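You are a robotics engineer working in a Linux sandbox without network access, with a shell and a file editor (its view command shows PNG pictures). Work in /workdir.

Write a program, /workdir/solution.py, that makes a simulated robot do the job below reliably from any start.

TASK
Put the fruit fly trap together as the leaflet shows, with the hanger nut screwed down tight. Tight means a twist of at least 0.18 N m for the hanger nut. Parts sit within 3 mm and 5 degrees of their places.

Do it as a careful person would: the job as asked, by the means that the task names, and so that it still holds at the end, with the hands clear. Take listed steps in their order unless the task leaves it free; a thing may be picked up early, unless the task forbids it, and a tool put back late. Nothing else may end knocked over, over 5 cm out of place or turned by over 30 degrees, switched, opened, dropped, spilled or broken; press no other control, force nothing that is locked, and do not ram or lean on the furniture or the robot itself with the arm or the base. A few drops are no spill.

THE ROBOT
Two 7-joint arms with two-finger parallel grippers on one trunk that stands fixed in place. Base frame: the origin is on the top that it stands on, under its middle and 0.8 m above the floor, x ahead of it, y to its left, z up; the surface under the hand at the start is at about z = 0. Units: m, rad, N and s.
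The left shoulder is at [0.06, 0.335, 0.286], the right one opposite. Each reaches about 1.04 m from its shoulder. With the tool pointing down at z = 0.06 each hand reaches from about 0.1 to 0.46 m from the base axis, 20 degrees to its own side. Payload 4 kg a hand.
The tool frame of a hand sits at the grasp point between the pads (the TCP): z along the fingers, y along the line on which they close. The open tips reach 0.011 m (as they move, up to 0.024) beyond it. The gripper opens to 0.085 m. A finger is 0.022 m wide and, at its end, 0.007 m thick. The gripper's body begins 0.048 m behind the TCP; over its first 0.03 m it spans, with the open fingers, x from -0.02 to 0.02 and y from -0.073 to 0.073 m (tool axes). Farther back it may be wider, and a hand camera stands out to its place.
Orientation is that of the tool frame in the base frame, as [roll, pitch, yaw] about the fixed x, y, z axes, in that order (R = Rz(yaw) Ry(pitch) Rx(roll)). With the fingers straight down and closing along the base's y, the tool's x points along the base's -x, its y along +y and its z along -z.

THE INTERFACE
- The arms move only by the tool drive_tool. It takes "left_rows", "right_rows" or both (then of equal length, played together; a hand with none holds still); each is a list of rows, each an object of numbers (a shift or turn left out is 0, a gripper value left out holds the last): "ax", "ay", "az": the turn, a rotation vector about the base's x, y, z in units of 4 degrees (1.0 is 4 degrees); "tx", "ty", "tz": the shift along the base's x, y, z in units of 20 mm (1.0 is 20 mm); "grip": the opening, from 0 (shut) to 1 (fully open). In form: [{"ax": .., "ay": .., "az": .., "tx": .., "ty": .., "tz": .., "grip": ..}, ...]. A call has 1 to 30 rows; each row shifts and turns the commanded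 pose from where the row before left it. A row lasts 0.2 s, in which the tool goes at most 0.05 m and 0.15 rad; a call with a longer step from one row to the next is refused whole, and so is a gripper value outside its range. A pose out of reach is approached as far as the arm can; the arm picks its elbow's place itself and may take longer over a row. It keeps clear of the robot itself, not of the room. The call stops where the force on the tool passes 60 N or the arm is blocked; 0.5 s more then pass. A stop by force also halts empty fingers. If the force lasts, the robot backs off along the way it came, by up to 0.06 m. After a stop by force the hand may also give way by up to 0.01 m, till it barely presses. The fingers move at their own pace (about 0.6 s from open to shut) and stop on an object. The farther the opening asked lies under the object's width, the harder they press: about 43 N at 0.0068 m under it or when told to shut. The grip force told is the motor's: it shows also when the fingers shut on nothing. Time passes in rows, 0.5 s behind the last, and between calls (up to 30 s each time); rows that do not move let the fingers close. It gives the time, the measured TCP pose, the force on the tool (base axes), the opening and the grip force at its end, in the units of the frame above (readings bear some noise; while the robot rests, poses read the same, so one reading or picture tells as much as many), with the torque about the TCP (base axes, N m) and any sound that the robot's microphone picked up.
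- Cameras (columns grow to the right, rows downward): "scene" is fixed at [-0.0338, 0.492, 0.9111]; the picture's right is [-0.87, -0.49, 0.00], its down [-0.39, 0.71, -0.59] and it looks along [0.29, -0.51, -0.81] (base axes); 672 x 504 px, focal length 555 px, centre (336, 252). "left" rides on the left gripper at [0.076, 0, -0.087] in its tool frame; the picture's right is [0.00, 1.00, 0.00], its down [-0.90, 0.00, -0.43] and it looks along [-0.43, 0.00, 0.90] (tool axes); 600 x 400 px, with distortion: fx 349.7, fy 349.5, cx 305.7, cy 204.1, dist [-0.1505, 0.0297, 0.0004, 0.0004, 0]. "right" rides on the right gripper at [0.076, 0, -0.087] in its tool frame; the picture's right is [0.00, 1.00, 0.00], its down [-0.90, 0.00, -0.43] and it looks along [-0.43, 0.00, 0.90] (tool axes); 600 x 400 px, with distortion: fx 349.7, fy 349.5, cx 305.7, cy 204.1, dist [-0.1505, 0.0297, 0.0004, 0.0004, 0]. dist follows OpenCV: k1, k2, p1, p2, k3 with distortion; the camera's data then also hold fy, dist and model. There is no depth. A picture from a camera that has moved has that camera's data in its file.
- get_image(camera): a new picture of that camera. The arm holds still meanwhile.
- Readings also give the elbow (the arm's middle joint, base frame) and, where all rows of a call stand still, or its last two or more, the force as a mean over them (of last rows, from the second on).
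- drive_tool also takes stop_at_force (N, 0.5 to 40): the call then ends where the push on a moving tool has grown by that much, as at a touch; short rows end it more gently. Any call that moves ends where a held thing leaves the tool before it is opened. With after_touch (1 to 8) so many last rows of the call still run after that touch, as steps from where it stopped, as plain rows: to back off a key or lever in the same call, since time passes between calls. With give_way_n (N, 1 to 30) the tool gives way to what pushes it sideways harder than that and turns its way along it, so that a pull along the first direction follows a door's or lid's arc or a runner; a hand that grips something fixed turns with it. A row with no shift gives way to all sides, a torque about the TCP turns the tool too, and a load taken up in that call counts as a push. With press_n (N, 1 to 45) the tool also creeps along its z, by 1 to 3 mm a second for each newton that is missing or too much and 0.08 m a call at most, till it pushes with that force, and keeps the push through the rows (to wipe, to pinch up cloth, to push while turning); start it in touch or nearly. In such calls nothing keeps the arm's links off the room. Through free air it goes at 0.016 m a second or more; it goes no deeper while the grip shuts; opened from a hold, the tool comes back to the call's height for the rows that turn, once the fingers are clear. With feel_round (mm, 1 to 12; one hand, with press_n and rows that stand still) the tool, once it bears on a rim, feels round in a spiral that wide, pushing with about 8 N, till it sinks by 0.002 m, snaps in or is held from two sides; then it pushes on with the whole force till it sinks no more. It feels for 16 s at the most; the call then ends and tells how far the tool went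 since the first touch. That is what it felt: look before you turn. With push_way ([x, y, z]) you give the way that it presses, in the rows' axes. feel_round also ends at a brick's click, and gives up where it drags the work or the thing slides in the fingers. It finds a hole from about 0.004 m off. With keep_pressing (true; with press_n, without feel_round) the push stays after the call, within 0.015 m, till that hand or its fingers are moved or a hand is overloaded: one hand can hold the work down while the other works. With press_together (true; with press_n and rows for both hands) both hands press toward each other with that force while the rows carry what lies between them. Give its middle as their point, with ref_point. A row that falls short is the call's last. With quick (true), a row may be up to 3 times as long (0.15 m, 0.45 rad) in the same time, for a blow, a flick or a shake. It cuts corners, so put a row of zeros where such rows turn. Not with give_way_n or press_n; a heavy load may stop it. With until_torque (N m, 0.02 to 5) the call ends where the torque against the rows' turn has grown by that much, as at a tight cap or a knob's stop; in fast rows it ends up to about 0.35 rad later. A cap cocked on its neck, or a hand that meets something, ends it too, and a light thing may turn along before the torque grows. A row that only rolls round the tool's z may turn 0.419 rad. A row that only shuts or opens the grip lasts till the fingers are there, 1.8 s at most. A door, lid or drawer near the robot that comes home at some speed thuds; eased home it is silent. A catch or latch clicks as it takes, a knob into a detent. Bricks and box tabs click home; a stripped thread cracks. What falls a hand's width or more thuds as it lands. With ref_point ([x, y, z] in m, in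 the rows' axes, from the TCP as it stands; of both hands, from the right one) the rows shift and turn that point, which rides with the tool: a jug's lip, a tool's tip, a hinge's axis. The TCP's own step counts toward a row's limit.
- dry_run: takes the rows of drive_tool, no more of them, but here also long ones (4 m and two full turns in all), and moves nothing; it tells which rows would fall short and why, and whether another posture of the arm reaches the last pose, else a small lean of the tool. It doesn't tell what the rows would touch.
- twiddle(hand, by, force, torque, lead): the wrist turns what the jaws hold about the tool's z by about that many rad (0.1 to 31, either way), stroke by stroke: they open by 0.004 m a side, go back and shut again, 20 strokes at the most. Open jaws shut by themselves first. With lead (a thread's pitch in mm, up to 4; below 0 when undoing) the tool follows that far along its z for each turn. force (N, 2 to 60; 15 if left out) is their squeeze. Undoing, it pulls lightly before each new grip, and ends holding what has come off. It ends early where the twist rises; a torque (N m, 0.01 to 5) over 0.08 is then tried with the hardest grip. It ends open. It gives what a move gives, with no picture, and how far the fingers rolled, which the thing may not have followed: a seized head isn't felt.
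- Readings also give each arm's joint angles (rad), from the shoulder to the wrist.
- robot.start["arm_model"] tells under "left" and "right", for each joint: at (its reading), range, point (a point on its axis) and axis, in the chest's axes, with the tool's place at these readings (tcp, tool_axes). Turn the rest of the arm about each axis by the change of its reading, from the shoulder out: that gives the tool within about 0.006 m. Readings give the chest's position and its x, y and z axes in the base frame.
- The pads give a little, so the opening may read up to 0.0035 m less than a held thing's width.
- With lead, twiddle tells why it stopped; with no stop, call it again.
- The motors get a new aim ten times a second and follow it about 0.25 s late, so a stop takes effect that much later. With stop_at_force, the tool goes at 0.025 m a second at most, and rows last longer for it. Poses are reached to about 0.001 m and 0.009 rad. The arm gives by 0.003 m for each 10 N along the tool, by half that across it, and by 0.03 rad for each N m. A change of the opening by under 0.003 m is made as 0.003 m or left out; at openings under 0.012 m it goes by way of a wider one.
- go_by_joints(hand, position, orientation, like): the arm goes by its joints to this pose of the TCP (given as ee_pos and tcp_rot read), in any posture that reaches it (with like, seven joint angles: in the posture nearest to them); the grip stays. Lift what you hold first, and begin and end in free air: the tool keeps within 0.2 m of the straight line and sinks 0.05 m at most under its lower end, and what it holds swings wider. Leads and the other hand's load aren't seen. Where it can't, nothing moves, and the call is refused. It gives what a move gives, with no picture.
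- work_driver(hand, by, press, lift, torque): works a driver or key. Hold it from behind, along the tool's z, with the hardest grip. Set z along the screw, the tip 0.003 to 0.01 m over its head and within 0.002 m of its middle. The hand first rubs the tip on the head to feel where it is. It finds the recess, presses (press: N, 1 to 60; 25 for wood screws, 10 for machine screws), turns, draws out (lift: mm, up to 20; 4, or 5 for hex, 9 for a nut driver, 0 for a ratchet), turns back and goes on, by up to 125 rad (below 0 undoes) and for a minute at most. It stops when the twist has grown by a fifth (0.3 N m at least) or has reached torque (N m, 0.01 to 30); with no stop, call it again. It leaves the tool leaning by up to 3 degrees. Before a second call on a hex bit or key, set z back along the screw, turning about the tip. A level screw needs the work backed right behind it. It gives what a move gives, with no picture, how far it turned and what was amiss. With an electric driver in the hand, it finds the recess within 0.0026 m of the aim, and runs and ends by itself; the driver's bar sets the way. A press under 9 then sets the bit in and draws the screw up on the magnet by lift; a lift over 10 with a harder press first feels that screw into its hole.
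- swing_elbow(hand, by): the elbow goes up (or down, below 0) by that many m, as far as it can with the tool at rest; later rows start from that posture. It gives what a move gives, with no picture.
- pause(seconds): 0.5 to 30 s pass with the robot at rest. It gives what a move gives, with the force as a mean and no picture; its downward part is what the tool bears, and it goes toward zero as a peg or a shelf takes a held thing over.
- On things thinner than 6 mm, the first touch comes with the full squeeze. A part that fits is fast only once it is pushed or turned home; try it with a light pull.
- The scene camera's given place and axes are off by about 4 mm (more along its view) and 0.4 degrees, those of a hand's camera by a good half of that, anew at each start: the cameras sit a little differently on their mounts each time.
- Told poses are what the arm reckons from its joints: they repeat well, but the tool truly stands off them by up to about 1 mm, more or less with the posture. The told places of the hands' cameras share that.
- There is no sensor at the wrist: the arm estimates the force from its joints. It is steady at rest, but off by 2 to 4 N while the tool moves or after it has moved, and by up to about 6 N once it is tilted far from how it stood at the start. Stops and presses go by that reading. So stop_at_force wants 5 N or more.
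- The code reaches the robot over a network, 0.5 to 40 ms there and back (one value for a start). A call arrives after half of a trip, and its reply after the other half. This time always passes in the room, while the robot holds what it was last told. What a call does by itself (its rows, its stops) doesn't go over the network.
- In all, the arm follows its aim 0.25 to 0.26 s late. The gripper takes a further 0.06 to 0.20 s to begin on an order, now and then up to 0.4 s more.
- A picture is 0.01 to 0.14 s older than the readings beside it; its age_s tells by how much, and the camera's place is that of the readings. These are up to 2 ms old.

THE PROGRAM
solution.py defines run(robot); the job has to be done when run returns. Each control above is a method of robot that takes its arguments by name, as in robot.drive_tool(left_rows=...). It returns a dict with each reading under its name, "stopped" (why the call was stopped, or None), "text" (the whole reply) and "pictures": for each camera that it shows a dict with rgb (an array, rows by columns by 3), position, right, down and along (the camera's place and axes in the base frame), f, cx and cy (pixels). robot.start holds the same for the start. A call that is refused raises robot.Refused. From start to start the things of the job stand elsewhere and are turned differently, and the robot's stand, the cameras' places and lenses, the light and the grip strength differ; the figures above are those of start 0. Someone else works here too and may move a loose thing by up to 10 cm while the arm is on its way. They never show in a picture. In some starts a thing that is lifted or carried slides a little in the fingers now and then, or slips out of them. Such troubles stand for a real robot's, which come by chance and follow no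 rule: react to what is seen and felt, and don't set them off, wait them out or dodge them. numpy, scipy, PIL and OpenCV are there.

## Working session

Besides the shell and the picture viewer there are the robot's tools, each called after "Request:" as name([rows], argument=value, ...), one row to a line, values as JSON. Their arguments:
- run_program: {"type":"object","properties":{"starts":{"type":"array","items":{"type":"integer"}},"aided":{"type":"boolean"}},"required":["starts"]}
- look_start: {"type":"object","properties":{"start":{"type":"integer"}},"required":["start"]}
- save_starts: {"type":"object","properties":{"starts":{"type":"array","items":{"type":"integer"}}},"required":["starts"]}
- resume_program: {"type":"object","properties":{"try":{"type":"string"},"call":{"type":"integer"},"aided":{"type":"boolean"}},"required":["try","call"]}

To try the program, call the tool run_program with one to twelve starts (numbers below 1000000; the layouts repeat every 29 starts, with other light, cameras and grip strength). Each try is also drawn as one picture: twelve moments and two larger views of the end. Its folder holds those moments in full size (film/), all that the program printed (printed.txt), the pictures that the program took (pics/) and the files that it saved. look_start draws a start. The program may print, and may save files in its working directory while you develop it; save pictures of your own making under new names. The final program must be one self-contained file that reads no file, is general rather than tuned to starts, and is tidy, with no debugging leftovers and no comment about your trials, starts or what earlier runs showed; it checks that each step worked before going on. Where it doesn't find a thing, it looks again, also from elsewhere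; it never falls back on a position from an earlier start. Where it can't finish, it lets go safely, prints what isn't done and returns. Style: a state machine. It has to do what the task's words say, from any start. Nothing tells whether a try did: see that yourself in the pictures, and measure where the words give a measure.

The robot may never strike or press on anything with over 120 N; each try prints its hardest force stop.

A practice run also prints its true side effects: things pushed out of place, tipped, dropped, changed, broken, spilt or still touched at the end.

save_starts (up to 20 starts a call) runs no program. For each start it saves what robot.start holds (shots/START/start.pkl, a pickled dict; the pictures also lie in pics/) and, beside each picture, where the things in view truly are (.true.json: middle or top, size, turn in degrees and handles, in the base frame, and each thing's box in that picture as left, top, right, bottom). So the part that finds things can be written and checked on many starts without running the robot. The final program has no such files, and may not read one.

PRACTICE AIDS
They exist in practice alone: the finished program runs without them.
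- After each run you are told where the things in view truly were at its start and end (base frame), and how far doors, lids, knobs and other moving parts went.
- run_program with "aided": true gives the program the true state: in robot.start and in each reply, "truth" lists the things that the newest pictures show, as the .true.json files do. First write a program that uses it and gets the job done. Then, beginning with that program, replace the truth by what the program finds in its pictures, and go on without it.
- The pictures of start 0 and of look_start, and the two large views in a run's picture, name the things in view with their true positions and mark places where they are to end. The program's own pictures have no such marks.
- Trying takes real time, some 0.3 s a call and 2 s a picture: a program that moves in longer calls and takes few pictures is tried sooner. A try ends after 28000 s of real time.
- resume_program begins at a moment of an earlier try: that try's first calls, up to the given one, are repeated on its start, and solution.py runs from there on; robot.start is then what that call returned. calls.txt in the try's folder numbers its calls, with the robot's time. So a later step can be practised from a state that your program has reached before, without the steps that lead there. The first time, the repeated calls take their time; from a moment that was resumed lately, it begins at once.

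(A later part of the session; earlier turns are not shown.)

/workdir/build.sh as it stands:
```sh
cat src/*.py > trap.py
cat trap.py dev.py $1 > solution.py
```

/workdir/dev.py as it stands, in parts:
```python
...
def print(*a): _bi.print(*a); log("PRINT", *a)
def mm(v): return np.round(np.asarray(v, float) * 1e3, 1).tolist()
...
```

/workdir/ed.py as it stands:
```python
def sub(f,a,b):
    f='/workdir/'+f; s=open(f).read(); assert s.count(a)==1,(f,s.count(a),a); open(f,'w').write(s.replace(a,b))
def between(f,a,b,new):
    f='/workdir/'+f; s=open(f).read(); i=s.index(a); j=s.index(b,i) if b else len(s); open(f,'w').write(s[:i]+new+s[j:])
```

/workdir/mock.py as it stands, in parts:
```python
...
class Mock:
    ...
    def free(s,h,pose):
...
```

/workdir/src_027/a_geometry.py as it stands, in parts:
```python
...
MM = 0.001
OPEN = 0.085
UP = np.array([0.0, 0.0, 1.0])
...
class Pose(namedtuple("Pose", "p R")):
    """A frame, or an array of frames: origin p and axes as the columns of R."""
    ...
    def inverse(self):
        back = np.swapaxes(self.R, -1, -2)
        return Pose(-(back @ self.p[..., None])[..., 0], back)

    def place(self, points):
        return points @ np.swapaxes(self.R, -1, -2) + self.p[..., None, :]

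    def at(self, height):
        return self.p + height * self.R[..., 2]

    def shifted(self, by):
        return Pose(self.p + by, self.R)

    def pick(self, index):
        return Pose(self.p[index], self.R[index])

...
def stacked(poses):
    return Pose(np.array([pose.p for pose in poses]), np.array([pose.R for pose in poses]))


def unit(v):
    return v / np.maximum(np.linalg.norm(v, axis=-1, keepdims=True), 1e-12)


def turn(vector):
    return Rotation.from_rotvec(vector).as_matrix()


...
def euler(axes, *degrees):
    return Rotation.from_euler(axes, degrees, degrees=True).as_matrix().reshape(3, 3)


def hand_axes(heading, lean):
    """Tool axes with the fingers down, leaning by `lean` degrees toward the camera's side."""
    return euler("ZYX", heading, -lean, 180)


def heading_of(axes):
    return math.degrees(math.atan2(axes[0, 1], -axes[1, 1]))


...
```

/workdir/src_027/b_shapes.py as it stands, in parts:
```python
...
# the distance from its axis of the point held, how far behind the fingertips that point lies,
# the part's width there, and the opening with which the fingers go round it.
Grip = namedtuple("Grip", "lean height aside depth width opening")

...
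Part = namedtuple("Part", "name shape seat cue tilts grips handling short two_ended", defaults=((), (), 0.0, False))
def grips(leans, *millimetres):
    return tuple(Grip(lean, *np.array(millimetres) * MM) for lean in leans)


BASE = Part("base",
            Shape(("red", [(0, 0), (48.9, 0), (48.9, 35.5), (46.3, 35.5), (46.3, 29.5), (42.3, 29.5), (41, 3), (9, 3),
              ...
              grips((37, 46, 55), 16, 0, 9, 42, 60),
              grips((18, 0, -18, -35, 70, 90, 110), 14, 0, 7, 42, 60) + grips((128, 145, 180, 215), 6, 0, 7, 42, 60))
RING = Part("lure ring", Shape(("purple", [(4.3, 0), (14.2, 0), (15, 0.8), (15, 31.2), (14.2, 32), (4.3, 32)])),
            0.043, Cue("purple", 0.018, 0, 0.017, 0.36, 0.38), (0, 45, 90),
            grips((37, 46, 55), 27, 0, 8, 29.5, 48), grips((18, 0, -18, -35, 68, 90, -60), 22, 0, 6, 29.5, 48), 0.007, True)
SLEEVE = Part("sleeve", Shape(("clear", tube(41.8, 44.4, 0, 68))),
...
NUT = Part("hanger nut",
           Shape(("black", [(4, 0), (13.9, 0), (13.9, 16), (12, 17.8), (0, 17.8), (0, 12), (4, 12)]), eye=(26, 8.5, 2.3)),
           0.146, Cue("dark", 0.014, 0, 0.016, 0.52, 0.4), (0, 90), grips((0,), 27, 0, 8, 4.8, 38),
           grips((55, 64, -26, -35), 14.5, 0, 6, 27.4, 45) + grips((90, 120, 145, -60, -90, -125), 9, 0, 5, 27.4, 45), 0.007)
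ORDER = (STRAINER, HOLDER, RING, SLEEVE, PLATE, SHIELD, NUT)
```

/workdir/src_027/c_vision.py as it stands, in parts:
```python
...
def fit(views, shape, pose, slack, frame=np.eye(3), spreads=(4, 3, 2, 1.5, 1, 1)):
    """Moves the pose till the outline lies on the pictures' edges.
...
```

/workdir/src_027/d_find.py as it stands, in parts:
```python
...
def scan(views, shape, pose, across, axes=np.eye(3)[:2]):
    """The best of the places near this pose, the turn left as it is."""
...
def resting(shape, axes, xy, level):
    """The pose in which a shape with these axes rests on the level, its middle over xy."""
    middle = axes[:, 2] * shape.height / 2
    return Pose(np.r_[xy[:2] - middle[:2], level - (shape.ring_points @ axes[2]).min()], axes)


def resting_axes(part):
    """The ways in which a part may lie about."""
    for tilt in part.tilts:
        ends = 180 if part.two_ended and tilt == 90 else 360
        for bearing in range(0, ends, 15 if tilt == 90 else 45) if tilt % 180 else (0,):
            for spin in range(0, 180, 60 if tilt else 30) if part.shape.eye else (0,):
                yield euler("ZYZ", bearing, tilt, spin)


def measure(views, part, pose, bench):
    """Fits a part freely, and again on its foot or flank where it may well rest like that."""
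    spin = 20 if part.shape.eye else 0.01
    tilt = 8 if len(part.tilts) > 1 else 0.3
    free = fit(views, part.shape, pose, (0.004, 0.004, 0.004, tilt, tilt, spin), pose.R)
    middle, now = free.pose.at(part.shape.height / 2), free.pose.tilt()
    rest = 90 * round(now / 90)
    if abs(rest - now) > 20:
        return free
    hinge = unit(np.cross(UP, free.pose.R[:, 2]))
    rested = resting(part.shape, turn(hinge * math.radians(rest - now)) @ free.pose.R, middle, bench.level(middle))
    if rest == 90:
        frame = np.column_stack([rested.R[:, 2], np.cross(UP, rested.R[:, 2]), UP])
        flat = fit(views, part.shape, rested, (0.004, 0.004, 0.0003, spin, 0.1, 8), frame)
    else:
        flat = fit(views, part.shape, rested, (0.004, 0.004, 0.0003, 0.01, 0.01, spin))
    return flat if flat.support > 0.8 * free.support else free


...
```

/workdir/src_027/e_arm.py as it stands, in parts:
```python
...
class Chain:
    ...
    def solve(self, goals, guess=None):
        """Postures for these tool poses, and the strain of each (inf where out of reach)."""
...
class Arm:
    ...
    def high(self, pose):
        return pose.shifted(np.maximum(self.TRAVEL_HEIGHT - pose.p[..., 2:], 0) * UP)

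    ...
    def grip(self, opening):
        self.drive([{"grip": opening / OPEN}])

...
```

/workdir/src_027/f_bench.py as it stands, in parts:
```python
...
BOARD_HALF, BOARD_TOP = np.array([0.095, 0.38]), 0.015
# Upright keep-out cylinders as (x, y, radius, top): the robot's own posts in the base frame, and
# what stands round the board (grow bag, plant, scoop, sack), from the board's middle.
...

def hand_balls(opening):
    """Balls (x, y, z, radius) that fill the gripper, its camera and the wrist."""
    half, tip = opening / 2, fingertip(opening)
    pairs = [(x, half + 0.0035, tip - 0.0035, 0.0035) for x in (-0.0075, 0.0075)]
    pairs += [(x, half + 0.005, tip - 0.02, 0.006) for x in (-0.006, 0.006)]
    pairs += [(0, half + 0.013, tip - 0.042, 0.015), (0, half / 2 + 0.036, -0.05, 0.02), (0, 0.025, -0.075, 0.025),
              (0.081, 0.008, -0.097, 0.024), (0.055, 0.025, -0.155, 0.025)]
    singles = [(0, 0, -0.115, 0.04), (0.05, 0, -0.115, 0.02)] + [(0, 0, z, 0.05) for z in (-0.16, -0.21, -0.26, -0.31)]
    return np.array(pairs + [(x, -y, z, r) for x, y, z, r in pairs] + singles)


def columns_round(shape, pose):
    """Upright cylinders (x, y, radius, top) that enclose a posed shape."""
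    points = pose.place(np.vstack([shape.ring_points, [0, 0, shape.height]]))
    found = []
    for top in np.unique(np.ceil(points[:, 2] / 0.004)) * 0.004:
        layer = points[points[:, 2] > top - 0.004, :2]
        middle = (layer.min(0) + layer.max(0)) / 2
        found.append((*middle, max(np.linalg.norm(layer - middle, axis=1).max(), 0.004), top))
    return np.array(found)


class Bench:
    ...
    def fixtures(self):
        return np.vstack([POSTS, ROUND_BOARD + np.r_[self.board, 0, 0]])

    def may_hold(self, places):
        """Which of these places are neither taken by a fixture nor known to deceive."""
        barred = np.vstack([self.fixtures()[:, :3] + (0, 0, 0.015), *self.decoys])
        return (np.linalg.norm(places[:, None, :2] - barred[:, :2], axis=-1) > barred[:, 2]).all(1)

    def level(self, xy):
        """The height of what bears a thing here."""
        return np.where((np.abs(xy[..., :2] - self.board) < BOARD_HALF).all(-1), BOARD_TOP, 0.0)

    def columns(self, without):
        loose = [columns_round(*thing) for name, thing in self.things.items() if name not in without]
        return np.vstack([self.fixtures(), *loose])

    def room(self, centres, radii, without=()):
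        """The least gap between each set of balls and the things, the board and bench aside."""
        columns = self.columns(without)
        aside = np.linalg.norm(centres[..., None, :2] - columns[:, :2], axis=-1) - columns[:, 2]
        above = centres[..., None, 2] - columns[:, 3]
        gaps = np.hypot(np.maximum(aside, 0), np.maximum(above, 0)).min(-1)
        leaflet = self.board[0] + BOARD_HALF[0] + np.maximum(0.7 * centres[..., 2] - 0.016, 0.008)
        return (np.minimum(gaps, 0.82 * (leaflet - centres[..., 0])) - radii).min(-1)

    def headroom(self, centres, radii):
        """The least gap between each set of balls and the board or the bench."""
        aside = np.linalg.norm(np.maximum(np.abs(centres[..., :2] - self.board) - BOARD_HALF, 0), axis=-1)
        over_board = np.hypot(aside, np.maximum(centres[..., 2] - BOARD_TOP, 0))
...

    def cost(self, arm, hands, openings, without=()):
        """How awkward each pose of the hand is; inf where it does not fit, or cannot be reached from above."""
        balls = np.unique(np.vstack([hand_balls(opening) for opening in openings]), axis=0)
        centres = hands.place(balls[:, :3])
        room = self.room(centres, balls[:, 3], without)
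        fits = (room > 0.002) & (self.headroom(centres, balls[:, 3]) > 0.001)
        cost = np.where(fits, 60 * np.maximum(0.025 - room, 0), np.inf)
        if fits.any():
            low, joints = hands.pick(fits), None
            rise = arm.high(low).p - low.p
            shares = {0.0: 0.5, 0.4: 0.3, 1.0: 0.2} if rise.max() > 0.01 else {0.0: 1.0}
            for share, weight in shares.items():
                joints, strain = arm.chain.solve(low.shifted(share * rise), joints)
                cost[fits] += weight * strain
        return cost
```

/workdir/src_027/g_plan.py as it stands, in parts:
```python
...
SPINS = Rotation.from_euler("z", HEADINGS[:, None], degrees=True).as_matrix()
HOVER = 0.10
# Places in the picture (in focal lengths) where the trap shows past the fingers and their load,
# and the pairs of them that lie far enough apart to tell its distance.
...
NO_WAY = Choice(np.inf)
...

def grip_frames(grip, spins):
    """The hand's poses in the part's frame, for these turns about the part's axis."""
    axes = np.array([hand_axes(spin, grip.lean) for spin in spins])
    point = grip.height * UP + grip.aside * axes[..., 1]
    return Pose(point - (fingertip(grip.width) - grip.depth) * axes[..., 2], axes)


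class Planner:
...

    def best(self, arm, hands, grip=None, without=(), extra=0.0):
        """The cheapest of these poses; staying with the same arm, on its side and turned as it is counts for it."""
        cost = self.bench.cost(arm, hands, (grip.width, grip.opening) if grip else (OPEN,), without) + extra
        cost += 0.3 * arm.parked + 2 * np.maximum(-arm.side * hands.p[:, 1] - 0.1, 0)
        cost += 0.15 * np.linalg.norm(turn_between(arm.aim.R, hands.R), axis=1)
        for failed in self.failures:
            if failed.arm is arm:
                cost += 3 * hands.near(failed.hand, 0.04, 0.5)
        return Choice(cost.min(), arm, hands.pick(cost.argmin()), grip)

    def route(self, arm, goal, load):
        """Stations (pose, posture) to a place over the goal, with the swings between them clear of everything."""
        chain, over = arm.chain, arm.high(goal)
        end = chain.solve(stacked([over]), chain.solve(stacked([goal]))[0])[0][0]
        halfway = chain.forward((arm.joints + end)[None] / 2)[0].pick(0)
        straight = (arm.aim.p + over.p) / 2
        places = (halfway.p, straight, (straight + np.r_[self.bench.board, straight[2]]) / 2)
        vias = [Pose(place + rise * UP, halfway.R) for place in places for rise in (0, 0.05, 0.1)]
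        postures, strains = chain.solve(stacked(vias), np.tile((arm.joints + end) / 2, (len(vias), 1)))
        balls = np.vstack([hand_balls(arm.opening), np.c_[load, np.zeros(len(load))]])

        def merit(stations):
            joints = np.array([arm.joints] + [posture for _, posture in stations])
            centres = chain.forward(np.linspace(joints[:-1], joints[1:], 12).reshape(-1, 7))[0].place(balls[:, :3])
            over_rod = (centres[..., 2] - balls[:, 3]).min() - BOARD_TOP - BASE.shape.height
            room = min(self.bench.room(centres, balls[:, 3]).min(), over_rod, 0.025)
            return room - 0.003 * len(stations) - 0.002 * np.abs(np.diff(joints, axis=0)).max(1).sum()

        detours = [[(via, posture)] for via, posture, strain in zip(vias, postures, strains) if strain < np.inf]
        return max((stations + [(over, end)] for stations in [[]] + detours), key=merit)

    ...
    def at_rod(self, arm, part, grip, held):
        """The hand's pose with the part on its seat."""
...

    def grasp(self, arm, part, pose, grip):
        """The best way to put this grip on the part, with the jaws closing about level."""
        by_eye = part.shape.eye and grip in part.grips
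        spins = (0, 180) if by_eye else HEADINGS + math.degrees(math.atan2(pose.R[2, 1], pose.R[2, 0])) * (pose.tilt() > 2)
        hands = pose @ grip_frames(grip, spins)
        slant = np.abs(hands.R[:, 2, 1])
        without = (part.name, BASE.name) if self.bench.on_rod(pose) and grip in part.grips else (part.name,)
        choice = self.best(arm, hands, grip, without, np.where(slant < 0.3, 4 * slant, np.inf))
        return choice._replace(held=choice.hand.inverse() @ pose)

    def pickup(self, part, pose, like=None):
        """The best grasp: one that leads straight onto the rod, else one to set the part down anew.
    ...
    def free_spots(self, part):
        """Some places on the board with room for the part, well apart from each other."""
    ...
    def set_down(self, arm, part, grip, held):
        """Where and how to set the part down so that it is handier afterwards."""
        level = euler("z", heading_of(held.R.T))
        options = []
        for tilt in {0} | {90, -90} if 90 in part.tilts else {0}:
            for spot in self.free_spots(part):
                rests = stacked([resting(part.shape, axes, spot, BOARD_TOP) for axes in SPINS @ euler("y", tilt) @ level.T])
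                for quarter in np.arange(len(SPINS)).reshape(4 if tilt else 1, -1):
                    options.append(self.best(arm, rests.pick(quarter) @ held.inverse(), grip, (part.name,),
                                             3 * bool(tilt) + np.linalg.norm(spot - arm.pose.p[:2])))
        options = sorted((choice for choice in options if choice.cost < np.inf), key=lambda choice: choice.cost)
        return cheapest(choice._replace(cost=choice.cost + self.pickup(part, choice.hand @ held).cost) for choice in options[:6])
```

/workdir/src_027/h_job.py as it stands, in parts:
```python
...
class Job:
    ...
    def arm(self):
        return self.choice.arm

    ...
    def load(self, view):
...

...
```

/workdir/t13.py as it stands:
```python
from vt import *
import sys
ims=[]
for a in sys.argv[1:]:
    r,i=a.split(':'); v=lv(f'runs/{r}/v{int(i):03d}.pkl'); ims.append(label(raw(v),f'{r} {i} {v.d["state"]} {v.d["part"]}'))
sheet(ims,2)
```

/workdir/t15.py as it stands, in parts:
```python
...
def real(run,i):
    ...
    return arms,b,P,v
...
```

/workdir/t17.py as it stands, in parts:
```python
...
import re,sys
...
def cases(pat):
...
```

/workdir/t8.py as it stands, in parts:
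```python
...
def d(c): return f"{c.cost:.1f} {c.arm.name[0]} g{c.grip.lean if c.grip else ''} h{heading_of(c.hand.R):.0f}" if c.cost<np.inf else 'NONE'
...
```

```bash
cd /workdir && awk '/STATE thread/{f=1} /STATE inspect|STATE tighten/{f=0} f' runs/027_start1/log.txt | cut -c1-190 | head -70
```

```text
[ 96   188] STATE thread strainer disc right 37 cost 0.5 cpu 37 real 281 board 
[ 97   191]    go_by r   [291.8, 48.4, 264.8] h135 F [0.4, 2.2, 0.2] Tz 0.16 op 0.0183 
[100   193]   fit measure_held [24] strainer disc sup 0.63 [284.8, 56.0, 179.6] d [0.4, -0.1, -0.2] t0.1 ERR [-0.2, 1.0, 0.6] tilt 0/0 
[100   193]   fit measure_held [24] strainer disc sup 0.63 [284.8, 56.0, 179.6] d [0.4, -0.1, -0.2] t0.1 ERR [-0.2, 1.0, 0.6] tilt 0/0 
[102   197]    drive r {'stop_at_force': 6}  [291.8, 48.2, 183.7] h135 F [-0.9, 2.3, 0.8] Tz 0.29 op 0.0183 
[104   203]    drive r {'stop_at_force': 6}  [290.8, 48.7, 76.0] h135 F [0.2, 1.6, 2.8] Tz 0.23 op 0.0183 
[105   205]    drive r {'stop_at_force': 6}  [291.5, 48.9, 66.9] h135 F [1.4, 2.1, 1.3] Tz 0.39 op 0.0183 
[106   206]    drive r  grip [291.5, 48.9, 66.9] h135 F [1.3, 2.1, 1.2] Tz 0.39 op 0.0397 
[133   267] STATE thread lure holder right 37 cost 0.5 cpu 42 real 384 board 
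[134   270]    go_by r   [291.7, 47.9, 264.9] h135 F [0.4, 1.2, 0.4] Tz 0.23 op 0.0418 
[137   273]   fit measure_held [32] lure holder sup 0.76 [283.6, 56.1, 180.9] d [-0.0, 0.2, 1.2] t1.6 ERR [-1.1, 1.0, 0.9] tilt 2/1 
[137   273]   fit measure_held [32] lure holder sup 0.76 [283.6, 56.1, 180.9] d [-0.0, 0.2, 1.2] t1.6 ERR [-1.1, 1.0, 0.9] tilt 2/1 
[139   277]    drive r {'stop_at_force': 6}  [291.2, 47.9, 178.2] h135 F [-0.7, 1.4, 1.4] Tz 0.17 op 0.0418 
[141   282]    drive r {'stop_at_force': 6}  [290.4, 48.5, 89.8] h135 F [0.3, 2.9, 1.4] Tz 0.37 op 0.0418 
[142   284]    drive r {'stop_at_force': 6}  [291.2, 49.1, 82.2] h135 F [0.9, 3.2, 1.4] Tz 0.41 op 0.0418 stopped in row 7 (right hand): the force on the tool changed by as much as was asked
[143   285]    drive r  grip [291.2, 49.1, 82.1] h135 F [0.6, 3.2, 0.9] Tz 0.43 op 0.0601 
[169   327] STATE thread lure ring right 37 cost 0.2 cpu 47 real 464 board 
[170   330]    go_by r   [289.7, 49.1, 264.9] h135 F [0.3, 2.0, -0.2] Tz 0.29 op 0.0301 
[173   332]   fit measure_held [40] lure ring sup 0.57 [285.0, 54.9, 187.4] d [1.1, -1.3, 7.5] t3.8 ERR [-0.7, 1.6, 5.4] tilt 4/2 
[173   332]   fit measure_held [40] lure ring sup 0.57 [285.0, 54.9, 187.4] d [1.1, -1.3, 7.5] t3.8 ERR [-0.7, 1.6, 5.4] tilt 4/2 
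[175   336]    drive r {'stop_at_force': 6}  [290.4, 49.2, 186.5] h135 F [-0.7, 2.2, 1.4] Tz 0.26 op 0.0301 
[177   341]    drive r {'stop_at_force': 6}  [290.3, 48.8, 107.8] h135 F [0.3, 2.9, 0.4] Tz 0.37 op 0.0301 
[178   343]    drive r {'stop_at_force': 6}  [290.6, 48.9, 100.3] h135 F [0.7, 3.2, 2.6] Tz 0.46 op 0.0301 
[179   344]    drive r  grip [290.6, 48.9, 100.2] h135 F [0.6, 3.2, 1.9] Tz 0.46 op 0.048 
[204   383] STATE thread sleeve right 22 cost 0.0 cpu 55 real 547 board 
[205   386]    go_by r   [318.6, 80.9, 264.6] h135 F [-0.6, 0.5, 0.2] Tz 0.04 op 0.0053 
[208   388]   fit measure_held [48] sleeve sup 0.61 [283.6, 56.1, 179.8] d [-0.3, -0.1, -0.5] t0.3 ERR [-1.2, 1.2, -0.2] tilt 0/0 
[208   388]   fit measure_held [48] sleeve sup 0.61 [283.6, 56.1, 179.8] d [-0.3, -0.1, -0.5] t0.3 ERR [-1.2, 1.2, -0.2] tilt 0/0 
[210   392]    drive r {'stop_at_force': 6}  [318.6, 80.1, 225.0] h135 F [0.4, 2.9, 1.0] Tz 0.3 op 0.0053 
[212   398]    drive r {'stop_at_force': 6}  [318.7, 80.2, 127.1] h135 F [0.0, 2.0, 0.0] Tz 0.31 op 0.0053 
[213   399]    drive r {'stop_at_force': 6}  [319.5, 80.4, 118.0] h135 F [0.6, 2.1, 4.1] Tz 0.19 op 0.0053 
[214   401]    drive r  grip [319.5, 80.2, 117.9] h135 F [0.6, 1.8, -0.2] Tz 0.21 op 0.022 
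[238   434] STATE thread entry plate right 37 cost 0.1 cpu 60 real 629 board 
[239   437]    go_by r   [289.1, 49.4, 265.2] h135 F [0.5, 2.4, 0.3] Tz 0.24 op 0.026 
[242   439]   fit measure_held [56] entry plate sup 0.75 [283.5, 56.4, 178.9] d [-0.0, -0.1, -0.2] t0.2 ERR [-0.4, 1.4, -0.1] tilt 0/0 
[242   439]   fit measure_held [56] entry plate sup 0.75 [283.5, 56.4, 178.9] d [-0.0, -0.1, -0.2] t0.2 ERR [-0.4, 1.4, -0.1] tilt 0/0 
[244   443]    drive r {'stop_at_force': 6}  [289.4, 50.4, 191.2] h135 F [-0.1, 1.8, 2.0] Tz 0.27 op 0.026 
[246   447]    drive r {'stop_at_force': 6}  [289.6, 49.9, 154.7] h135 F [0.9, 2.5, 2.2] Tz 0.29 op 0.026 
[247   449]    drive r {'stop_at_force': 6}  [289.4, 50.2, 146.7] h135 F [0.7, 2.8, 0.9] Tz 0.37 op 0.026 stopped in row 7 (right hand): the force on the tool changed by as much as was asked
[248   450]    drive r  grip [289.4, 50.2, 146.6] h135 F [0.8, 3.1, 0.7] Tz 0.38 op 0.044 
[273   487] STATE thread rain shield right 37 cost 0.1 cpu 66 real 711 board 
[274   490]    go_by r   [290.0, 50.3, 265.0] h135 F [0.4, 1.9, 0.3] Tz 0.28 op 0.0239 
[277   492]   fit measure_held [64] rain shield sup 0.53 [284.1, 56.3, 180.2] d [0.3, 0.1, 0.2] t0.1 ERR [-1.0, 1.3, 0.2] tilt 0/1 
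[277   492]   fit measure_held [64] rain shield sup 0.53 [284.1, 56.3, 180.2] d [0.3, 0.1, 0.2] t0.1 ERR [-1.0, 1.3, 0.2] tilt 0/1 
[279   496]    drive r {'stop_at_force': 6}  [289.8, 49.9, 195.7] h135 F [-0.5, 1.8, 0.7] Tz 0.24 op 0.0239 
[281   499]    drive r {'stop_at_force': 6}  [289.8, 49.7, 176.2] h135 F [0.5, 2.5, 0.7] Tz 0.38 op 0.0239 
[282   501]    drive r {'stop_at_force': 6}  [290.5, 50.1, 169.4] h135 F [-0.3, 2.4, 2.0] Tz 0.29 op 0.0239 stopped in row 7 (right hand): the force on the tool changed by as much as was ask
[283   502]    drive r  grip [290.5, 50.1, 169.3] h135 F [-0.3, 2.8, 1.5] Tz 0.31 op 0.044 
[312   555] STATE thread hanger nut left 0 cost 0.1 cpu 75 real 816 board 
[313   558]    go_by l   [283.6, 55.7, 265.2] h-75 F [-0.2, -0.9, -1.6] Tz -0.16 op 0.0047 
[316   560]   fit measure_held [72] hanger nut sup 0.73 [283.9, 56.5, 179.8] d [-0.2, 0.1, 0.1] t0.5 ERR [0.1, 1.4, -1.8] tilt 1/0 
[316   560]   fit measure_held [72] hanger nut sup 0.73 [283.9, 56.5, 179.8] d [-0.2, 0.1, 0.1] t0.5 ERR [0.1, 1.4, -1.8] tilt 1/0 
[318   564]    drive l {'stop_at_force': 6}  [281.5, 62.8, 215.4] h-75 F [0.2, -1.0, -0.4] Tz -0.21 op 0.0047 stopped in row 8 (left hand): the force on the tool changed by as much as was as
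[321   567]    drive l {'stop_at_force': 6}  [283.9, 55.7, 211.9] h-75 F [1.0, 2.0, -0.7] Tz -0.13 op 0.0047 stopped in row 7 (left hand): the force on the tool changed by as much as was ask
```

```bash
cd /workdir && cat > e1.py <<'EOF'
from ed import *
# ---- grips
sub('src/b_shapes.py','''# the part's width there, and the opening with which the fingers go round it.
Grip = namedtuple("Grip", "lean height aside depth width opening")''','''# the part's width there, the opening with which the fingers go round it, and the hand's roll
# (degrees) away from closing across the axis.
Grip = namedtuple("Grip", "lean height aside depth width opening roll", defaults=(0,))''')
sub('src/b_shapes.py','''BASE = Part("base",''','''def endwise(length):
    """The grips on both ends of a part that lies on its flank."""
    return tuple(Grip(90, length / 2 * MM, 0.0, 4 * MM, length * MM, (length + 16) * MM, roll) for roll in (90, -90))


BASE = Part("base",''')
sub('src/b_shapes.py','''grips((128, 145, 180, 215), 6, 0, 7, 42, 60))''','''grips((128, 145, 180, 215), 6, 0, 7, 42, 60) + endwise(20))''')
sub('src/b_shapes.py','''grips((37, 46, 55), 27, 0, 8, 29.5, 48), grips((18, 0, -18, -35, 68, 90, -60), 22, 0, 6, 29.5, 48), 0.007, True)''','''grips((37, 46, 55), 27, 0, 8, 29.5, 48), grips((18, 0, -18, -35, 68, 90, -60), 22, 0, 6, 29.5, 48) + endwise(32),
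            0.007, True)''')
sub('src/b_shapes.py','''grips((90, 120, 145, -60, -90, -125), 9, 0, 5, 27.4, 45), 0.007)''','''grips((90, 120, 145, -60, -90, -125), 9, 0, 5, 27.4, 45)
           + endwise(36.8), 0.007)''')
# ---- settling helper
sub('src/d_find.py','''def resting_axes(part):''','''def settled(axes):
    """These axes, turned the short way till the z axis stands upright or lies level."""
    tilt = math.acos(np.clip(axes[2, 2], -1, 1))
    return turn(unit(np.cross(UP, axes[:, 2])) * (round(tilt / (math.pi / 2)) * math.pi / 2 - tilt)) @ axes


def resting_axes(part):''')
sub('src/d_find.py','''    hinge = unit(np.cross(UP, free.pose.R[:, 2]))
    rested = resting(part.shape, turn(hinge * math.radians(rest - now)) @ free.pose.R, middle, bench.level(middle))''','''    rested = resting(part.shape, settled(free.pose.R), middle, bench.level(middle))''')
# ---- bench
between('src/f_bench.py','# Upright keep-out','def hand_balls','''# Upright keep-out cylinders as (x, y, radius, bottom, top): the robot's own posts in the base frame,
# and what stands round the board (grow bag, plant, scoop, sack), from the board's middle.
POSTS = np.array([(0.06, 0.335, 0.056, 0, 0.4), (0.06, -0.335, 0.056, 0, 0.4), (0, 0, 0.07, 0, 1.0)])
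ROUND_BOARD = np.array([(-0.156, 0.581, 0.163, 0, 0.02), (-0.156, 0.581, 0.17, 0.025, 0.25), (0.265, 0.566, 0.18, 0, 0.55),
                        (0.05, -0.5, 0.1, 0, 0.045), (0.37, -0.23, 0.2, 0, 0.22), (0.45, -0.25, 0.17, 0, 0.48)])


''')
sub('src/f_bench.py','[(0, 0, z, 0.05) for z in','[(0, 0, z, 0.056) for z in')
sub('src/f_bench.py','"""Upright cylinders (x, y, radius, top) that enclose a posed shape."""','"""Upright cylinders that enclose a posed shape."""')
sub('src/f_bench.py','.max(), 0.004), top))','.max(), 0.004), 0, top))')
sub('src/f_bench.py','np.r_[self.board, 0, 0]])','np.r_[self.board, 0, 0, 0]])')
sub('src/f_bench.py','''        barred = np.vstack([self.fixtures()[:, :3] + (0, 0, 0.015), *self.decoys])''','''        barred = np.vstack([self.fixtures()[:, :3], *self.decoys])''')
sub('src/f_bench.py','''        above = centres[..., None, 2] - columns[:, 3]
        gaps = np.hypot(np.maximum(aside, 0), np.maximum(above, 0)).min(-1)''','''        beyond = np.maximum(centres[..., None, 2] - columns[:, 4], columns[:, 3] - centres[..., None, 2])
        gaps = np.hypot(np.maximum(aside, 0), np.maximum(beyond, 0)).min(-1)''')
between('src/f_bench.py','    def cost(self, arm',None,'''    def cost(self, arm, hands, openings, without=(), overs=None):
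        """How awkward each pose of the hand is; inf where it does not fit, or cannot be reached from the pose over it."""
        balls = np.unique(np.vstack([hand_balls(opening) for opening in openings]), axis=0)
        centres = hands.place(balls[:, :3])
        room = self.room(centres, balls[:, 3], without)
        if overs is not None:
            room = np.minimum(room, self.room(overs.place(balls[:, :3]), balls[:, 3], without))
        fits = (room > 0.002) & (self.headroom(centres, balls[:, 3]) > 0.001)
        cost = np.where(fits, 60 * np.maximum(0.025 - room, 0), np.inf)
        if fits.any():
            low, joints = hands.pick(fits), None
            rise = arm.high((overs or hands).pick(fits)).p - low.p
            shares = {0.0: 0.5, 0.4: 0.3, 1.0: 0.2} if rise.max() > 0.01 else {0.0: 1.0}
            for share, weight in shares.items():
                joints, strain = arm.chain.solve(low.shifted(share * rise), joints)
                cost[fits] += weight * strain
        return cost


''')
# ---- planner
sub('src/g_plan.py','HOVER = 0.10\n','')
sub('src/g_plan.py','''def grip_frames(grip, spins):''','''def hovering(hands):
    """Where the hand waits before it goes in, and where it draws back to: above, and a little back along its fingers."""
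    return hands.shifted(0.1 * UP - 0.03 * hands.R[..., 2] * (1, 1, 0))


def grip_frames(grip, spins):''')
sub('src/g_plan.py','for spin in spins])\n','for spin in spins]) @ euler("z", grip.roll)\n')
sub('src/g_plan.py','''without=(), extra=0.0):''','''without=(), extra=0.0, overs=None):''')
sub('src/g_plan.py','''else (OPEN,), without) + extra''','''else (OPEN,), without, overs) + extra''')
sub('src/g_plan.py','''    def route(self, arm, goal, load):
        """Stations (pose, posture) to a place over the goal, with the swings between them clear of everything."""
        chain, over = arm.chain, arm.high(goal)
''','''    def route(self, arm, goal, over, load):
        """Stations (pose, posture) to a place over the goal, with the swings between them clear of everything."""
        chain = arm.chain
''')
sub('src/g_plan.py','''        hands = pose @ grip_frames(grip, spins)
        slant = np.abs(hands.R[:, 2, 1])
''','''        hands = pose @ grip_frames(grip, spins)
        hands = hands.pick((np.abs(hands.R[:, 2, 1]) < 0.3) & (hands.R[:, 2, 2] < 0))
        if not len(hands.p):
            return NO_WAY
''')
sub('src/g_plan.py','''np.where(slant < 0.3, 4 * slant, np.inf))''','''4 * np.abs(hands.R[:, 2, 1]), hovering(hands))''')
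between('src/g_plan.py','        level = euler("z", heading_of(held.R.T))','        options = sorted(','''        options = []
        for axes in (settled(hand_axes(0, grip.lean + change) @ held.R) for change in (0, -90, 90)):
            lying = axes[2, 2] < 0.5
            if axes[2, 2] < -0.5 or (lying and 90 not in part.tilts):
                continue
            for spot in self.free_spots(part):
                hands = stacked([resting(part.shape, turned, spot, BOARD_TOP) for turned in SPINS @ axes]) @ held.inverse()
                extra = 3 * lying + np.linalg.norm(spot - arm.pose.p[:2])
                for quarter in map(hands.pick, np.arange(len(SPINS)).reshape(4 if lying else 1, -1)):
                    options.append(self.best(arm, quarter, grip, (part.name,), extra, hovering(quarter)))
''')
EOF
python e1.py && sh build.sh && cat > t18.py <<'EOF'
from t15 import *
def chain(P,b,p,pose):
    o=''
    for k in range(4):
        b.things[p.name]=(p.shape,pose); c=P.pickup(p,pose); o+=' '+d(c)+(' roll z%s'%c.hand.R[:,2].round(2) if c.grip and c.grip.roll else '')
        if c.cost==np.inf: return o,False
        if c.grip in p.grips and P.at_rod(c.arm,p,c.grip,c.held).cost<np.inf: return o,True
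        e=P.set_down(c.arm,p,c.grip,c.held)
        if e.cost==np.inf: return o+' NOSPOT',False
        pose=e.hand@c.held; o+=f' >({pose.p[0]:.2f},{pose.p[1]:.2f},t{pose.tilt():.0f})'
    return o,False
if __name__=='__main__':
  for run,i,part in (('027_start18',87,NUT),('027_start2',89,NUT),('027_start14',37,RING)):
    arms,b,P,v=real(run,i); pose=Pose(*pickle.load(open(f'pose_{run}.pkl','rb'))); t0=time.time()
    print(run,pose.at(.018).round(3),pose.R[:,2].round(2),*chain(P,b,part,pose),'%.0fs'%(time.time()-t0))
EOF
export OMP_NUM_THREADS=1; python t18.py
```

```text
027_start18 [0.151 0.411 0.029] [-0.88 -0.47 -0.  ]  10.9 r g-90 h28 >(0.17,0.19,t90) 5.6 r g64 h-15 >(0.23,0.23,t0) 0.5 r g0 h-157 True 6s
027_start2 [0.193 0.471 0.014] [-0.99 -0.12  0.  ]  NONE False 0s
027_start14 [ 0.092 -0.279  0.018] [-0.  0.  1.]  6.4 r g68 h-120 >(0.26,-0.22,t0) 0.8 r g37 h150 True 6s
```

```bash
cd /workdir && cat > t19.py <<'EOF'
from t15 import *
arms,b,P,v=real('027_start2',89); pose=Pose(*pickle.load(open('pose_027_start2.pkl','rb'))); part=NUT
print(b.board,b.fixtures()[3:5],np.linalg.norm(pose.at(.009)[:2]-b.fixtures()[3,:2]),np.linalg.norm(pose.at(.0)[:2]-b.fixtures()[3,:2]))
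for grip in part.handling[-2:]:
    spins=np.arange(0,360,7.5)+math.degrees(math.atan2(pose.R[2,1],pose.R[2,0])); hands=pose@grip_frames(grip,spins); hands=hands.pick(hands.R[:,2,2]<0)
    balls=np.vstack([hand_balls(o) for o in (grip.width,grip.opening)]); c=hands.place(balls[:,:3]); room=b.room(c,balls[:,3],(part.name,)); head=b.headroom(c,balls[:,3])
    r2=b.room(hovering(hands).place(balls[:,:3]),balls[:,3],(part.name,))
    for k in np.flatnonzero(room>-.012):
        h=hands.pick([k]); worst=np.argmin([b.room(c[k,[j]],balls[[j],3],(part.name,)) for j in range(len(balls))]); w2=np.argmin([b.headroom(c[k,[j]],balls[[j],3]) for j in range(len(balls))])
        print('roll',grip.roll,'z',h.R[0,:,2].round(2),'room %.1f hover %.1f head %.1f'%(room[k]*1e3,r2[k]*1e3,head[k]*1e3),mm(balls[worst]) if 0 else (balls[worst]*1e3).round(),(balls[w2]*1e3).round(),[(a.chain.solve(h)[1].round(1)[0],a.chain.solve(a.high(hovering(h)))[1].round(1)[0]) for a in arms])
EOF
export OMP_NUM_THREADS=1; python t19.py; python t13.py 027_start2:88 027_start2:89 027_start2:86 027_start2:87
```

```text
[0.28453705 0.05496736] [[0.12853705 0.63596736 0.163      0.         0.02      ]
 [0.12853705 0.63596736 0.17       0.025      0.25      ]] 0.17958446325377603 0.18246844795113853
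roll 90 z [-0.12  0.98 -0.13] room -6.2 hover -18.5 head -33.8 [   0.    0. -310.   56.] [   0.    0. -160.   56.] [(np.float64(2.6), np.float64(1.7)), (np.float64(1.0), np.float64(0.0))]
roll 90 z [-0.11  0.96 -0.26] room 0.4 hover 21.8 head -10.8 [  8. -30.  17.   4.] [   0.    0. -160.   56.] [(np.float64(2.6), np.float64(inf)), (np.float64(0.6), np.float64(0.4))]
roll 90 z [-0.11  0.92 -0.38] room 0.1 hover 23.6 head -0.8 [  8. -30.  17.   4.] [  0.  31. -19.  15.] [(np.float64(3.1), np.float64(inf)), (np.float64(0.4), np.float64(1.1))]
roll 90 z [-0.1   0.86 -0.5 ] room 0.1 hover 21.0 head 3.6 [  8. -30.  17.   4.] [-8. 22. 20.  4.] [(np.float64(inf), np.float64(2.0)), (np.float64(0.8), np.float64(1.5))]
roll 90 z [-0.09  0.79 -0.61] room 0.5 hover 18.1 head 4.1 [  8. -30.  17.   4.] [-8. 22. 20.  4.] [(np.float64(inf), np.float64(1.8)), (np.float64(1.4), np.float64(1.0))]
roll 90 z [-0.08  0.7  -0.71] room 0.8 hover 14.8 head 4.7 [  8. -22.  20.   4.] [-8. 22. 20.  4.] [(np.float64(inf), np.float64(1.3)), (np.float64(1.5), np.float64(0.3))]
roll -90 z [-0.12  0.98 -0.13] room -6.2 hover -18.5 head -75.3 [   0.    0. -310.   56.] [ 81.  -8. -97.  24.] [(np.float64(1.6), np.float64(1.1)), (np.float64(2.4), np.float64(0.5))]
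roll -90 z [-0.11  0.96 -0.26] room 0.4 hover 21.8 head -58.3 [-8. 30. 17.  4.] [ 81.  -8. -97.  24.] [(np.float64(1.5), np.float64(1.1)), (np.float64(1.9), np.float64(0.7))]
roll -90 z [-0.11  0.92 -0.38] room 0.1 hover 23.6 head -40.5 [-8. 30. 17.  4.] [ 81.  -8. -97.  24.] [(np.float64(2.0), np.float64(1.2)), (np.float64(1.6), np.float64(1.2))]
roll -90 z [-0.1   0.86 -0.5 ] room 0.1 hover 21.0 head -24.0 [-8. 30. 17.  4.] [ 81.   8. -97.  24.] [(np.float64(inf), np.float64(1.1)), (np.float64(1.6), np.float64(1.5))]
roll -90 z [-0.09  0.79 -0.61] room 0.5 hover 18.1 head -18.7 [-8. 30. 17.  4.] [ 81.  -8. -97.  24.] [(np.float64(inf), np.float64(1.0)), (np.float64(1.6), np.float64(0.9))]
roll -90 z [-0.08  0.7  -0.71] room 0.8 hover 14.8 head -0.3 [-8. 22. 20.  4.] [ 81.  -8. -97.  24.] [(np.float64(inf), np.float64(0.9)), (np.float64(1.5), np.float64(0.3))]
roll -90 z [-0.07  0.6  -0.79] room 0.2 hover 11.3 head 5.4 [-8. 22. 20.  4.] [  8. -22.  20.   4.] [(np.float64(inf), np.float64(0.7)), (np.float64(0.8), np.float64(0.3))]
roll -90 z [-0.06  0.5  -0.87] room -0.5 hover 7.5 head 6.2 [-6. 23.  3.  6.] [  8. -22.  20.   4.] [(np.float64(inf), np.float64(0.6)), (np.float64(0.3), np.float64(0.5))]
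roll -90 z [-0.04  0.38 -0.92] room -2.8 hover 3.7 head 7.0 [-6. 23.  3.  6.] [  8. -22.  20.   4.] [(np.float64(inf), np.float64(0.4)), (np.float64(0.7), np.float64(1.4))]
roll -90 z [-0.03  0.26 -0.97] room -5.1 hover -0.5 head 7.9 [-6. 31.  1.  6.] [  8. -22.  20.   4.] [(np.float64(inf), np.float64(0.3)), (np.float64(2.5), np.float64(inf))]
```

View /workdir/v/a.png

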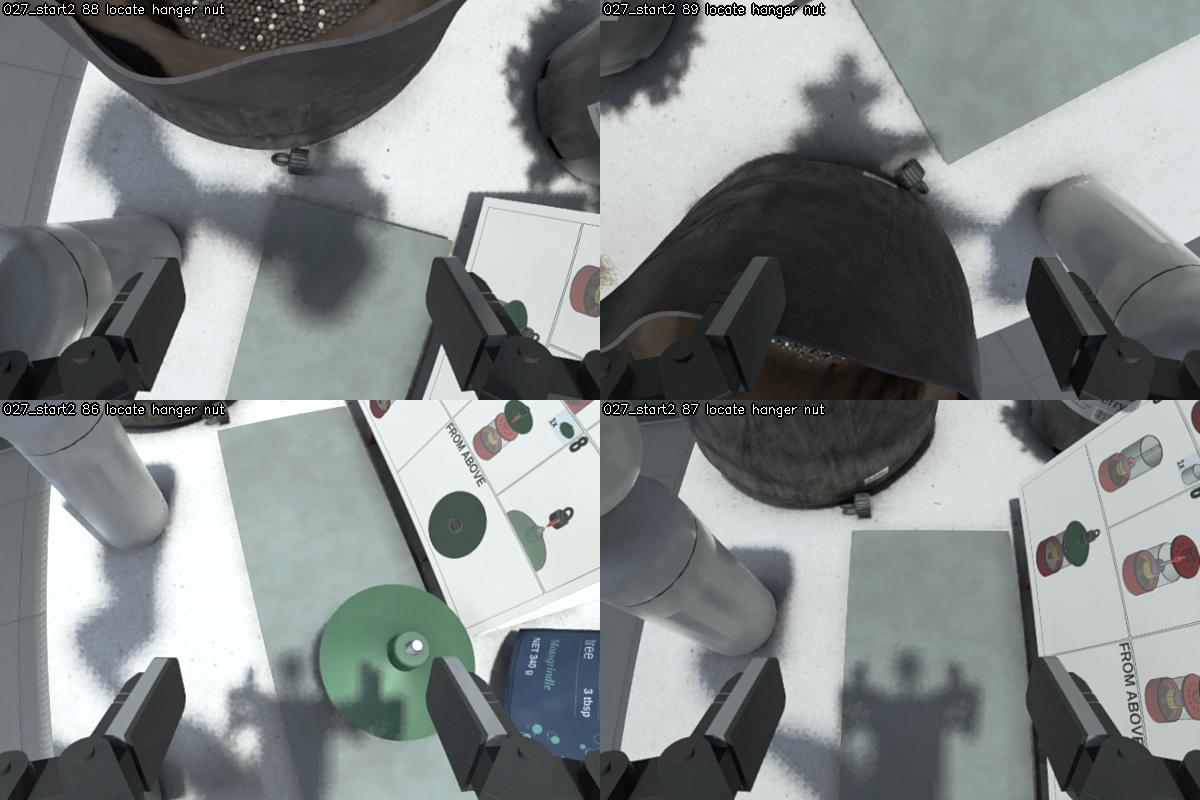

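```bash
cd /workdir && cat > e2.py <<'EOF'
from ed import *
between('src/f_bench.py','ROUND_BOARD = ','def hand_balls','''ROUND_BOARD = np.array([(-0.156, 0.581, 0.162, 0, 0.02), (-0.156, 0.581, 0.167, 0.03, 0.1), (-0.156, 0.581, 0.172, 0.1, 0.25),
                        (0.265, 0.566, 0.18, 0, 0.55), (0.05, -0.5, 0.1, 0, 0.045),
                        (0.37, -0.23, 0.2, 0, 0.22), (0.45, -0.25, 0.17, 0, 0.48)])


''')
EOF
python e2.py; sh build.sh; export OMP_NUM_THREADS=1; python t18.py
cat > t20.py <<'EOF'
"""offline test of measure_held variants"""
from t17 import *
import time
def variants(view,shape,pose):
    out={}
    slack=(0.002,0.001,0.002,0.5,2.0,0.5)
    starts=(pose,scan([view],shape,pose,0.008,view.camera.R.T[:2]).pose)
    out['old']=max((fit([view],shape,s,slack,view.hand.R) for s in starts),key=lambda f:f.support)
    return out
if __name__=='__main__':
    L=[]
    for f,d,t in cases(sys.argv[1]):
        L.append((f,d['part'],d['state'],t))
    pickle.dump(L,open('held_cases.pkl','wb')); print(len(L))
EOF
python t20.py '02[4-7]_*'; python t17.py '02[4-7]_*'
```

```text
027_start18 [0.151 0.411 0.029] [-0.88 -0.47 -0.  ]  10.9 r g-90 h28 >(0.17,0.19,t90) 5.6 r g64 h-15 >(0.23,0.23,t0) 0.5 r g0 h-157 True 6s
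027_start2 [0.193 0.471 0.014] [-0.99 -0.12  0.  ]  11.1 r g90 h97 roll z[-0.1   0.86 -0.5 ] >(0.23,-0.08,t90) 4.5 l g64 h-90 >(0.23,-0.10,t0) 0.3 l g0 h-143 True 7s
027_start14 [ 0.092 -0.279  0.018] [-0.  0.  1.]  6.4 r g68 h-120 >(0.26,-0.22,t0) 0.8 r g37 h150 True 6s
328
024_start14/v050 set_down lure ring true-prior [-0.6 -1.5 -2.4] tool [-1.2  1.   2.4] tilt 0/179
024_start14/v082 thread entry plate true-prior [ 2.9  0.6 -1.8] tool [-3.2  1.4 -0.1] tilt 0/4
025_start0/v034 align lure holder true-prior [ 0.8  0.2 -4.3] tool [-3.2  0.3  2.9] tilt 0/4
025_start0/v051 align lure ring true-prior [ 0.4  0.1 -0.6] tool [-0.6  0.4  0.3] tilt 0/180
025_start0/v052 thread lure ring true-prior [ 0.7 -0.8  0.8] tool [ 0.   0.2 -1.3] tilt 0/180
025_start0/v093 set_down hanger nut true-prior [-1.  -0.6  4. ] tool [ 3.1  0.5 -2.7] tilt 0/0
025_start14/v034 align lure holder true-prior [-1.5 -1.2 -3.7] tool [-0.8  0.5  4.1] tilt 0/4
025_start2/v018 align strainer disc true-prior [-2.6  2.2  1.2] tool [ 3.4 -0.3  1.1] tilt 0/1
025_start2/v019 thread strainer disc true-prior [-5.9  6.7 -3.3] tool [5.4 0.6 7.8] tilt 0/1
025_start2/v027 thread strainer disc true-prior [-7.2  2.7 -2.6] tool [4.7 0.7 6.5] tilt 0/1
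025_start2/v035 thread strainer disc true-prior [-4.5 -4.6 -1.6] tool [ 4.4 -0.   5. ] tilt 0/1
025_start2/v037 align strainer disc true-prior [-7.3 -1.1 -1.5] tool [5.4 0.8 5.3] tilt 0/6
025_start2/v038 thread strainer disc true-prior [-8.3 -1.5 -0.8] tool [6.3 0.7 5.7] tilt 0/3
025_start2/v039 set_down strainer disc true-prior [-7.3 -1.3 -0.7] tool [5.5 0.6 5. ] tilt 0/7
025_start2/v040 set_down strainer disc true-prior [-7.2 -6.  -0.8] tool [6.6 0.8 6.7] tilt 0/3
025_start2/v045 align strainer disc true-prior [-2.1 -2.6  3.3] tool [-0.7  0.4 -4.6] tilt 0/8
025_start2/v046 thread strainer disc true-prior [2.6 2.6 3.1] tool [ 4.8 -0.1 -0.1] tilt 0/9
025_start2/v048 set_down strainer disc true-prior [0.8 4.  1.8] tool [ 4.2 -0.3  1.2] tilt 0/10
025_start2/v049 set_down strainer disc true-prior [-1.8 -2.6  2.1] tool [ 3.7 -0.5  0.5] tilt 0/12
025_start2/v054 align strainer disc true-prior [-1.1 -3.4 -0.6] tool [2.5 0.2 2.6] tilt 0/0
025_start2/v055 thread strainer disc true-prior [-1.4 -7.  -1. ] tool [ 5.2 -0.4  4.9] tilt 0/2
025_start2/v057 align strainer disc true-prior [-7.   2.4 -1.9] tool [4.9 0.5 5.8] tilt 0/2
025_start2/v058 thread strainer disc true-prior [-8.6  2.8 -2.1] tool [6.1 0.4 7. ] tilt 0/2
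025_start2/v059 set_down strainer disc true-prior [-7.6  2.2 -0.9] tool [5.8 0.1 5.4] tilt 0/1
025_start2/v060 set_down strainer disc true-prior [-7.7 -3.4 -2.2] tool [5.6 0.9 6.6] tilt 0/1
025_start2/v065 set_down strainer disc true-prior [-0.1 -6.8 -1.8] tool [4.5 0.1 5.4] tilt 0/2
025_start27/v081 set_down hanger nut true-prior [ 2.5 -3.   1. ] tool [ 3.8 -0.7 -1. ] tilt 0/1
025_start27/v082 set_down hanger nut true-prior [ 2.3 -2.1 -0.3] tool [ 3.  -0.9  0. ] tilt 0/5
025_start7/v040 thread lure ring true-prior [ 0.7 -1.6  3.1] tool [ 0.4 -0.7 -3.5] tilt 0/2
025_start8/v033 set_down lure holder true-prior [ 0.7  0.2 -4. ] tool [-1.9 -0.6  3.6] tilt 3/2
025_start8/v039 align lure holder true-prior [ 2.1 -1.   0.6] tool [-1.4 -0.4 -1.8] tilt 0/4
025_start8/v060 align sleeve true-prior [-0.8  2.7  0.3] tool [2.6 0.7 0.8] tilt 0/7
025_start8/v061 thread sleeve true-prior [ 4.8 -3.3  2.3] tool [-4.   2.5 -4. ] tilt 0/7
027_start0/v034 align lure ring true-prior [ 0.  -0.1  1.2] tool [ 0.9 -0.  -0.8] tilt 0/180
027_start0/v035 thread lure ring true-prior [ 0.3 -1.2  1.7] tool [ 0.7 -0.3 -2. ] tilt 0/179
027_start0/v077 thread hanger nut true-prior [ 1.6 -0.8  3.6] tool [ 1.4  1.1 -3.6] tilt 0/0
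027_start18/v048 align lure ring true-prior [-0.6 -0.  -1.3] tool [-0.4 -0.3  1.3] tilt 0/6
027_start18/v049 thread lure ring true-prior [1.1 1.2 0.9] tool [ 0.2  1.6 -1. ] tilt 0/5
027_start18/v064 align entry plate true-prior [ 1.2 -0.5 -3.9] tool [-3.4  0.2  2.3] tilt 0/3
027_start2/v034 align lure ring true-prior [-0.5  0.1 -0.2] tool [ 0.  -0.4  0.4] tilt 0/179
027_start2/v035 thread lure ring true-prior [ 0.5 -0.6  0.2] tool [-0.3  0.1 -0.7] tilt 0/176
027_start27/v071 set_down hanger nut true-prior [-1.4  0.8  3.2] tool [ 1.8 -1.1 -2.9] tilt 0/3
027_start3/v050 align entry plate true-prior [ 0.7 -1.3 -3.5] tool [-3.2 -0.4  1.9] tilt 0/1
027_start6/v091 thread hanger nut true-prior [ 0.8 -0.3 -8.3] tool [0.5 0.6 8.3] tilt 0/1
027_start6/v093 align hanger nut true-prior [ -0.9  -2.5 -10.1] tool [-3.1  0.5 10. ] tilt 0/2
027_start6/v094 set_down hanger nut true-prior [-0.3 -1.8 -8.9] tool [-2.2  0.6  8.8] tilt 2/2
027_start6/v096 align hanger nut true-prior [-4.1 -1.5  2. ] tool [-3.8  1.7 -2.4] tilt 0/0
027_start6/v097 set_down hanger nut true-prior [-4.4 -0.2  3.5] tool [-4.   0.3 -3.9] tilt 2/0
027_start6/v099 align hanger nut true-prior [ 2.1 -3.   1.5] tool [ 3.4  1.4 -1.4] tilt 0/1
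027_start6/v101 set_down hanger nut true-prior [3.5 1.3 2.3] tool [ 2.5 -2.9 -2.2] tilt 0/1
027_start8/v081 align rain shield true-prior [ 1.8  1.6 -5.5] tool [-5.2 -0.1  2.9] tilt 0/4
027_start8/v082 thread rain shield true-prior [-0.9  0.8 -4.4] tool [-2.3  1.2  3.7] tilt 0/3
```

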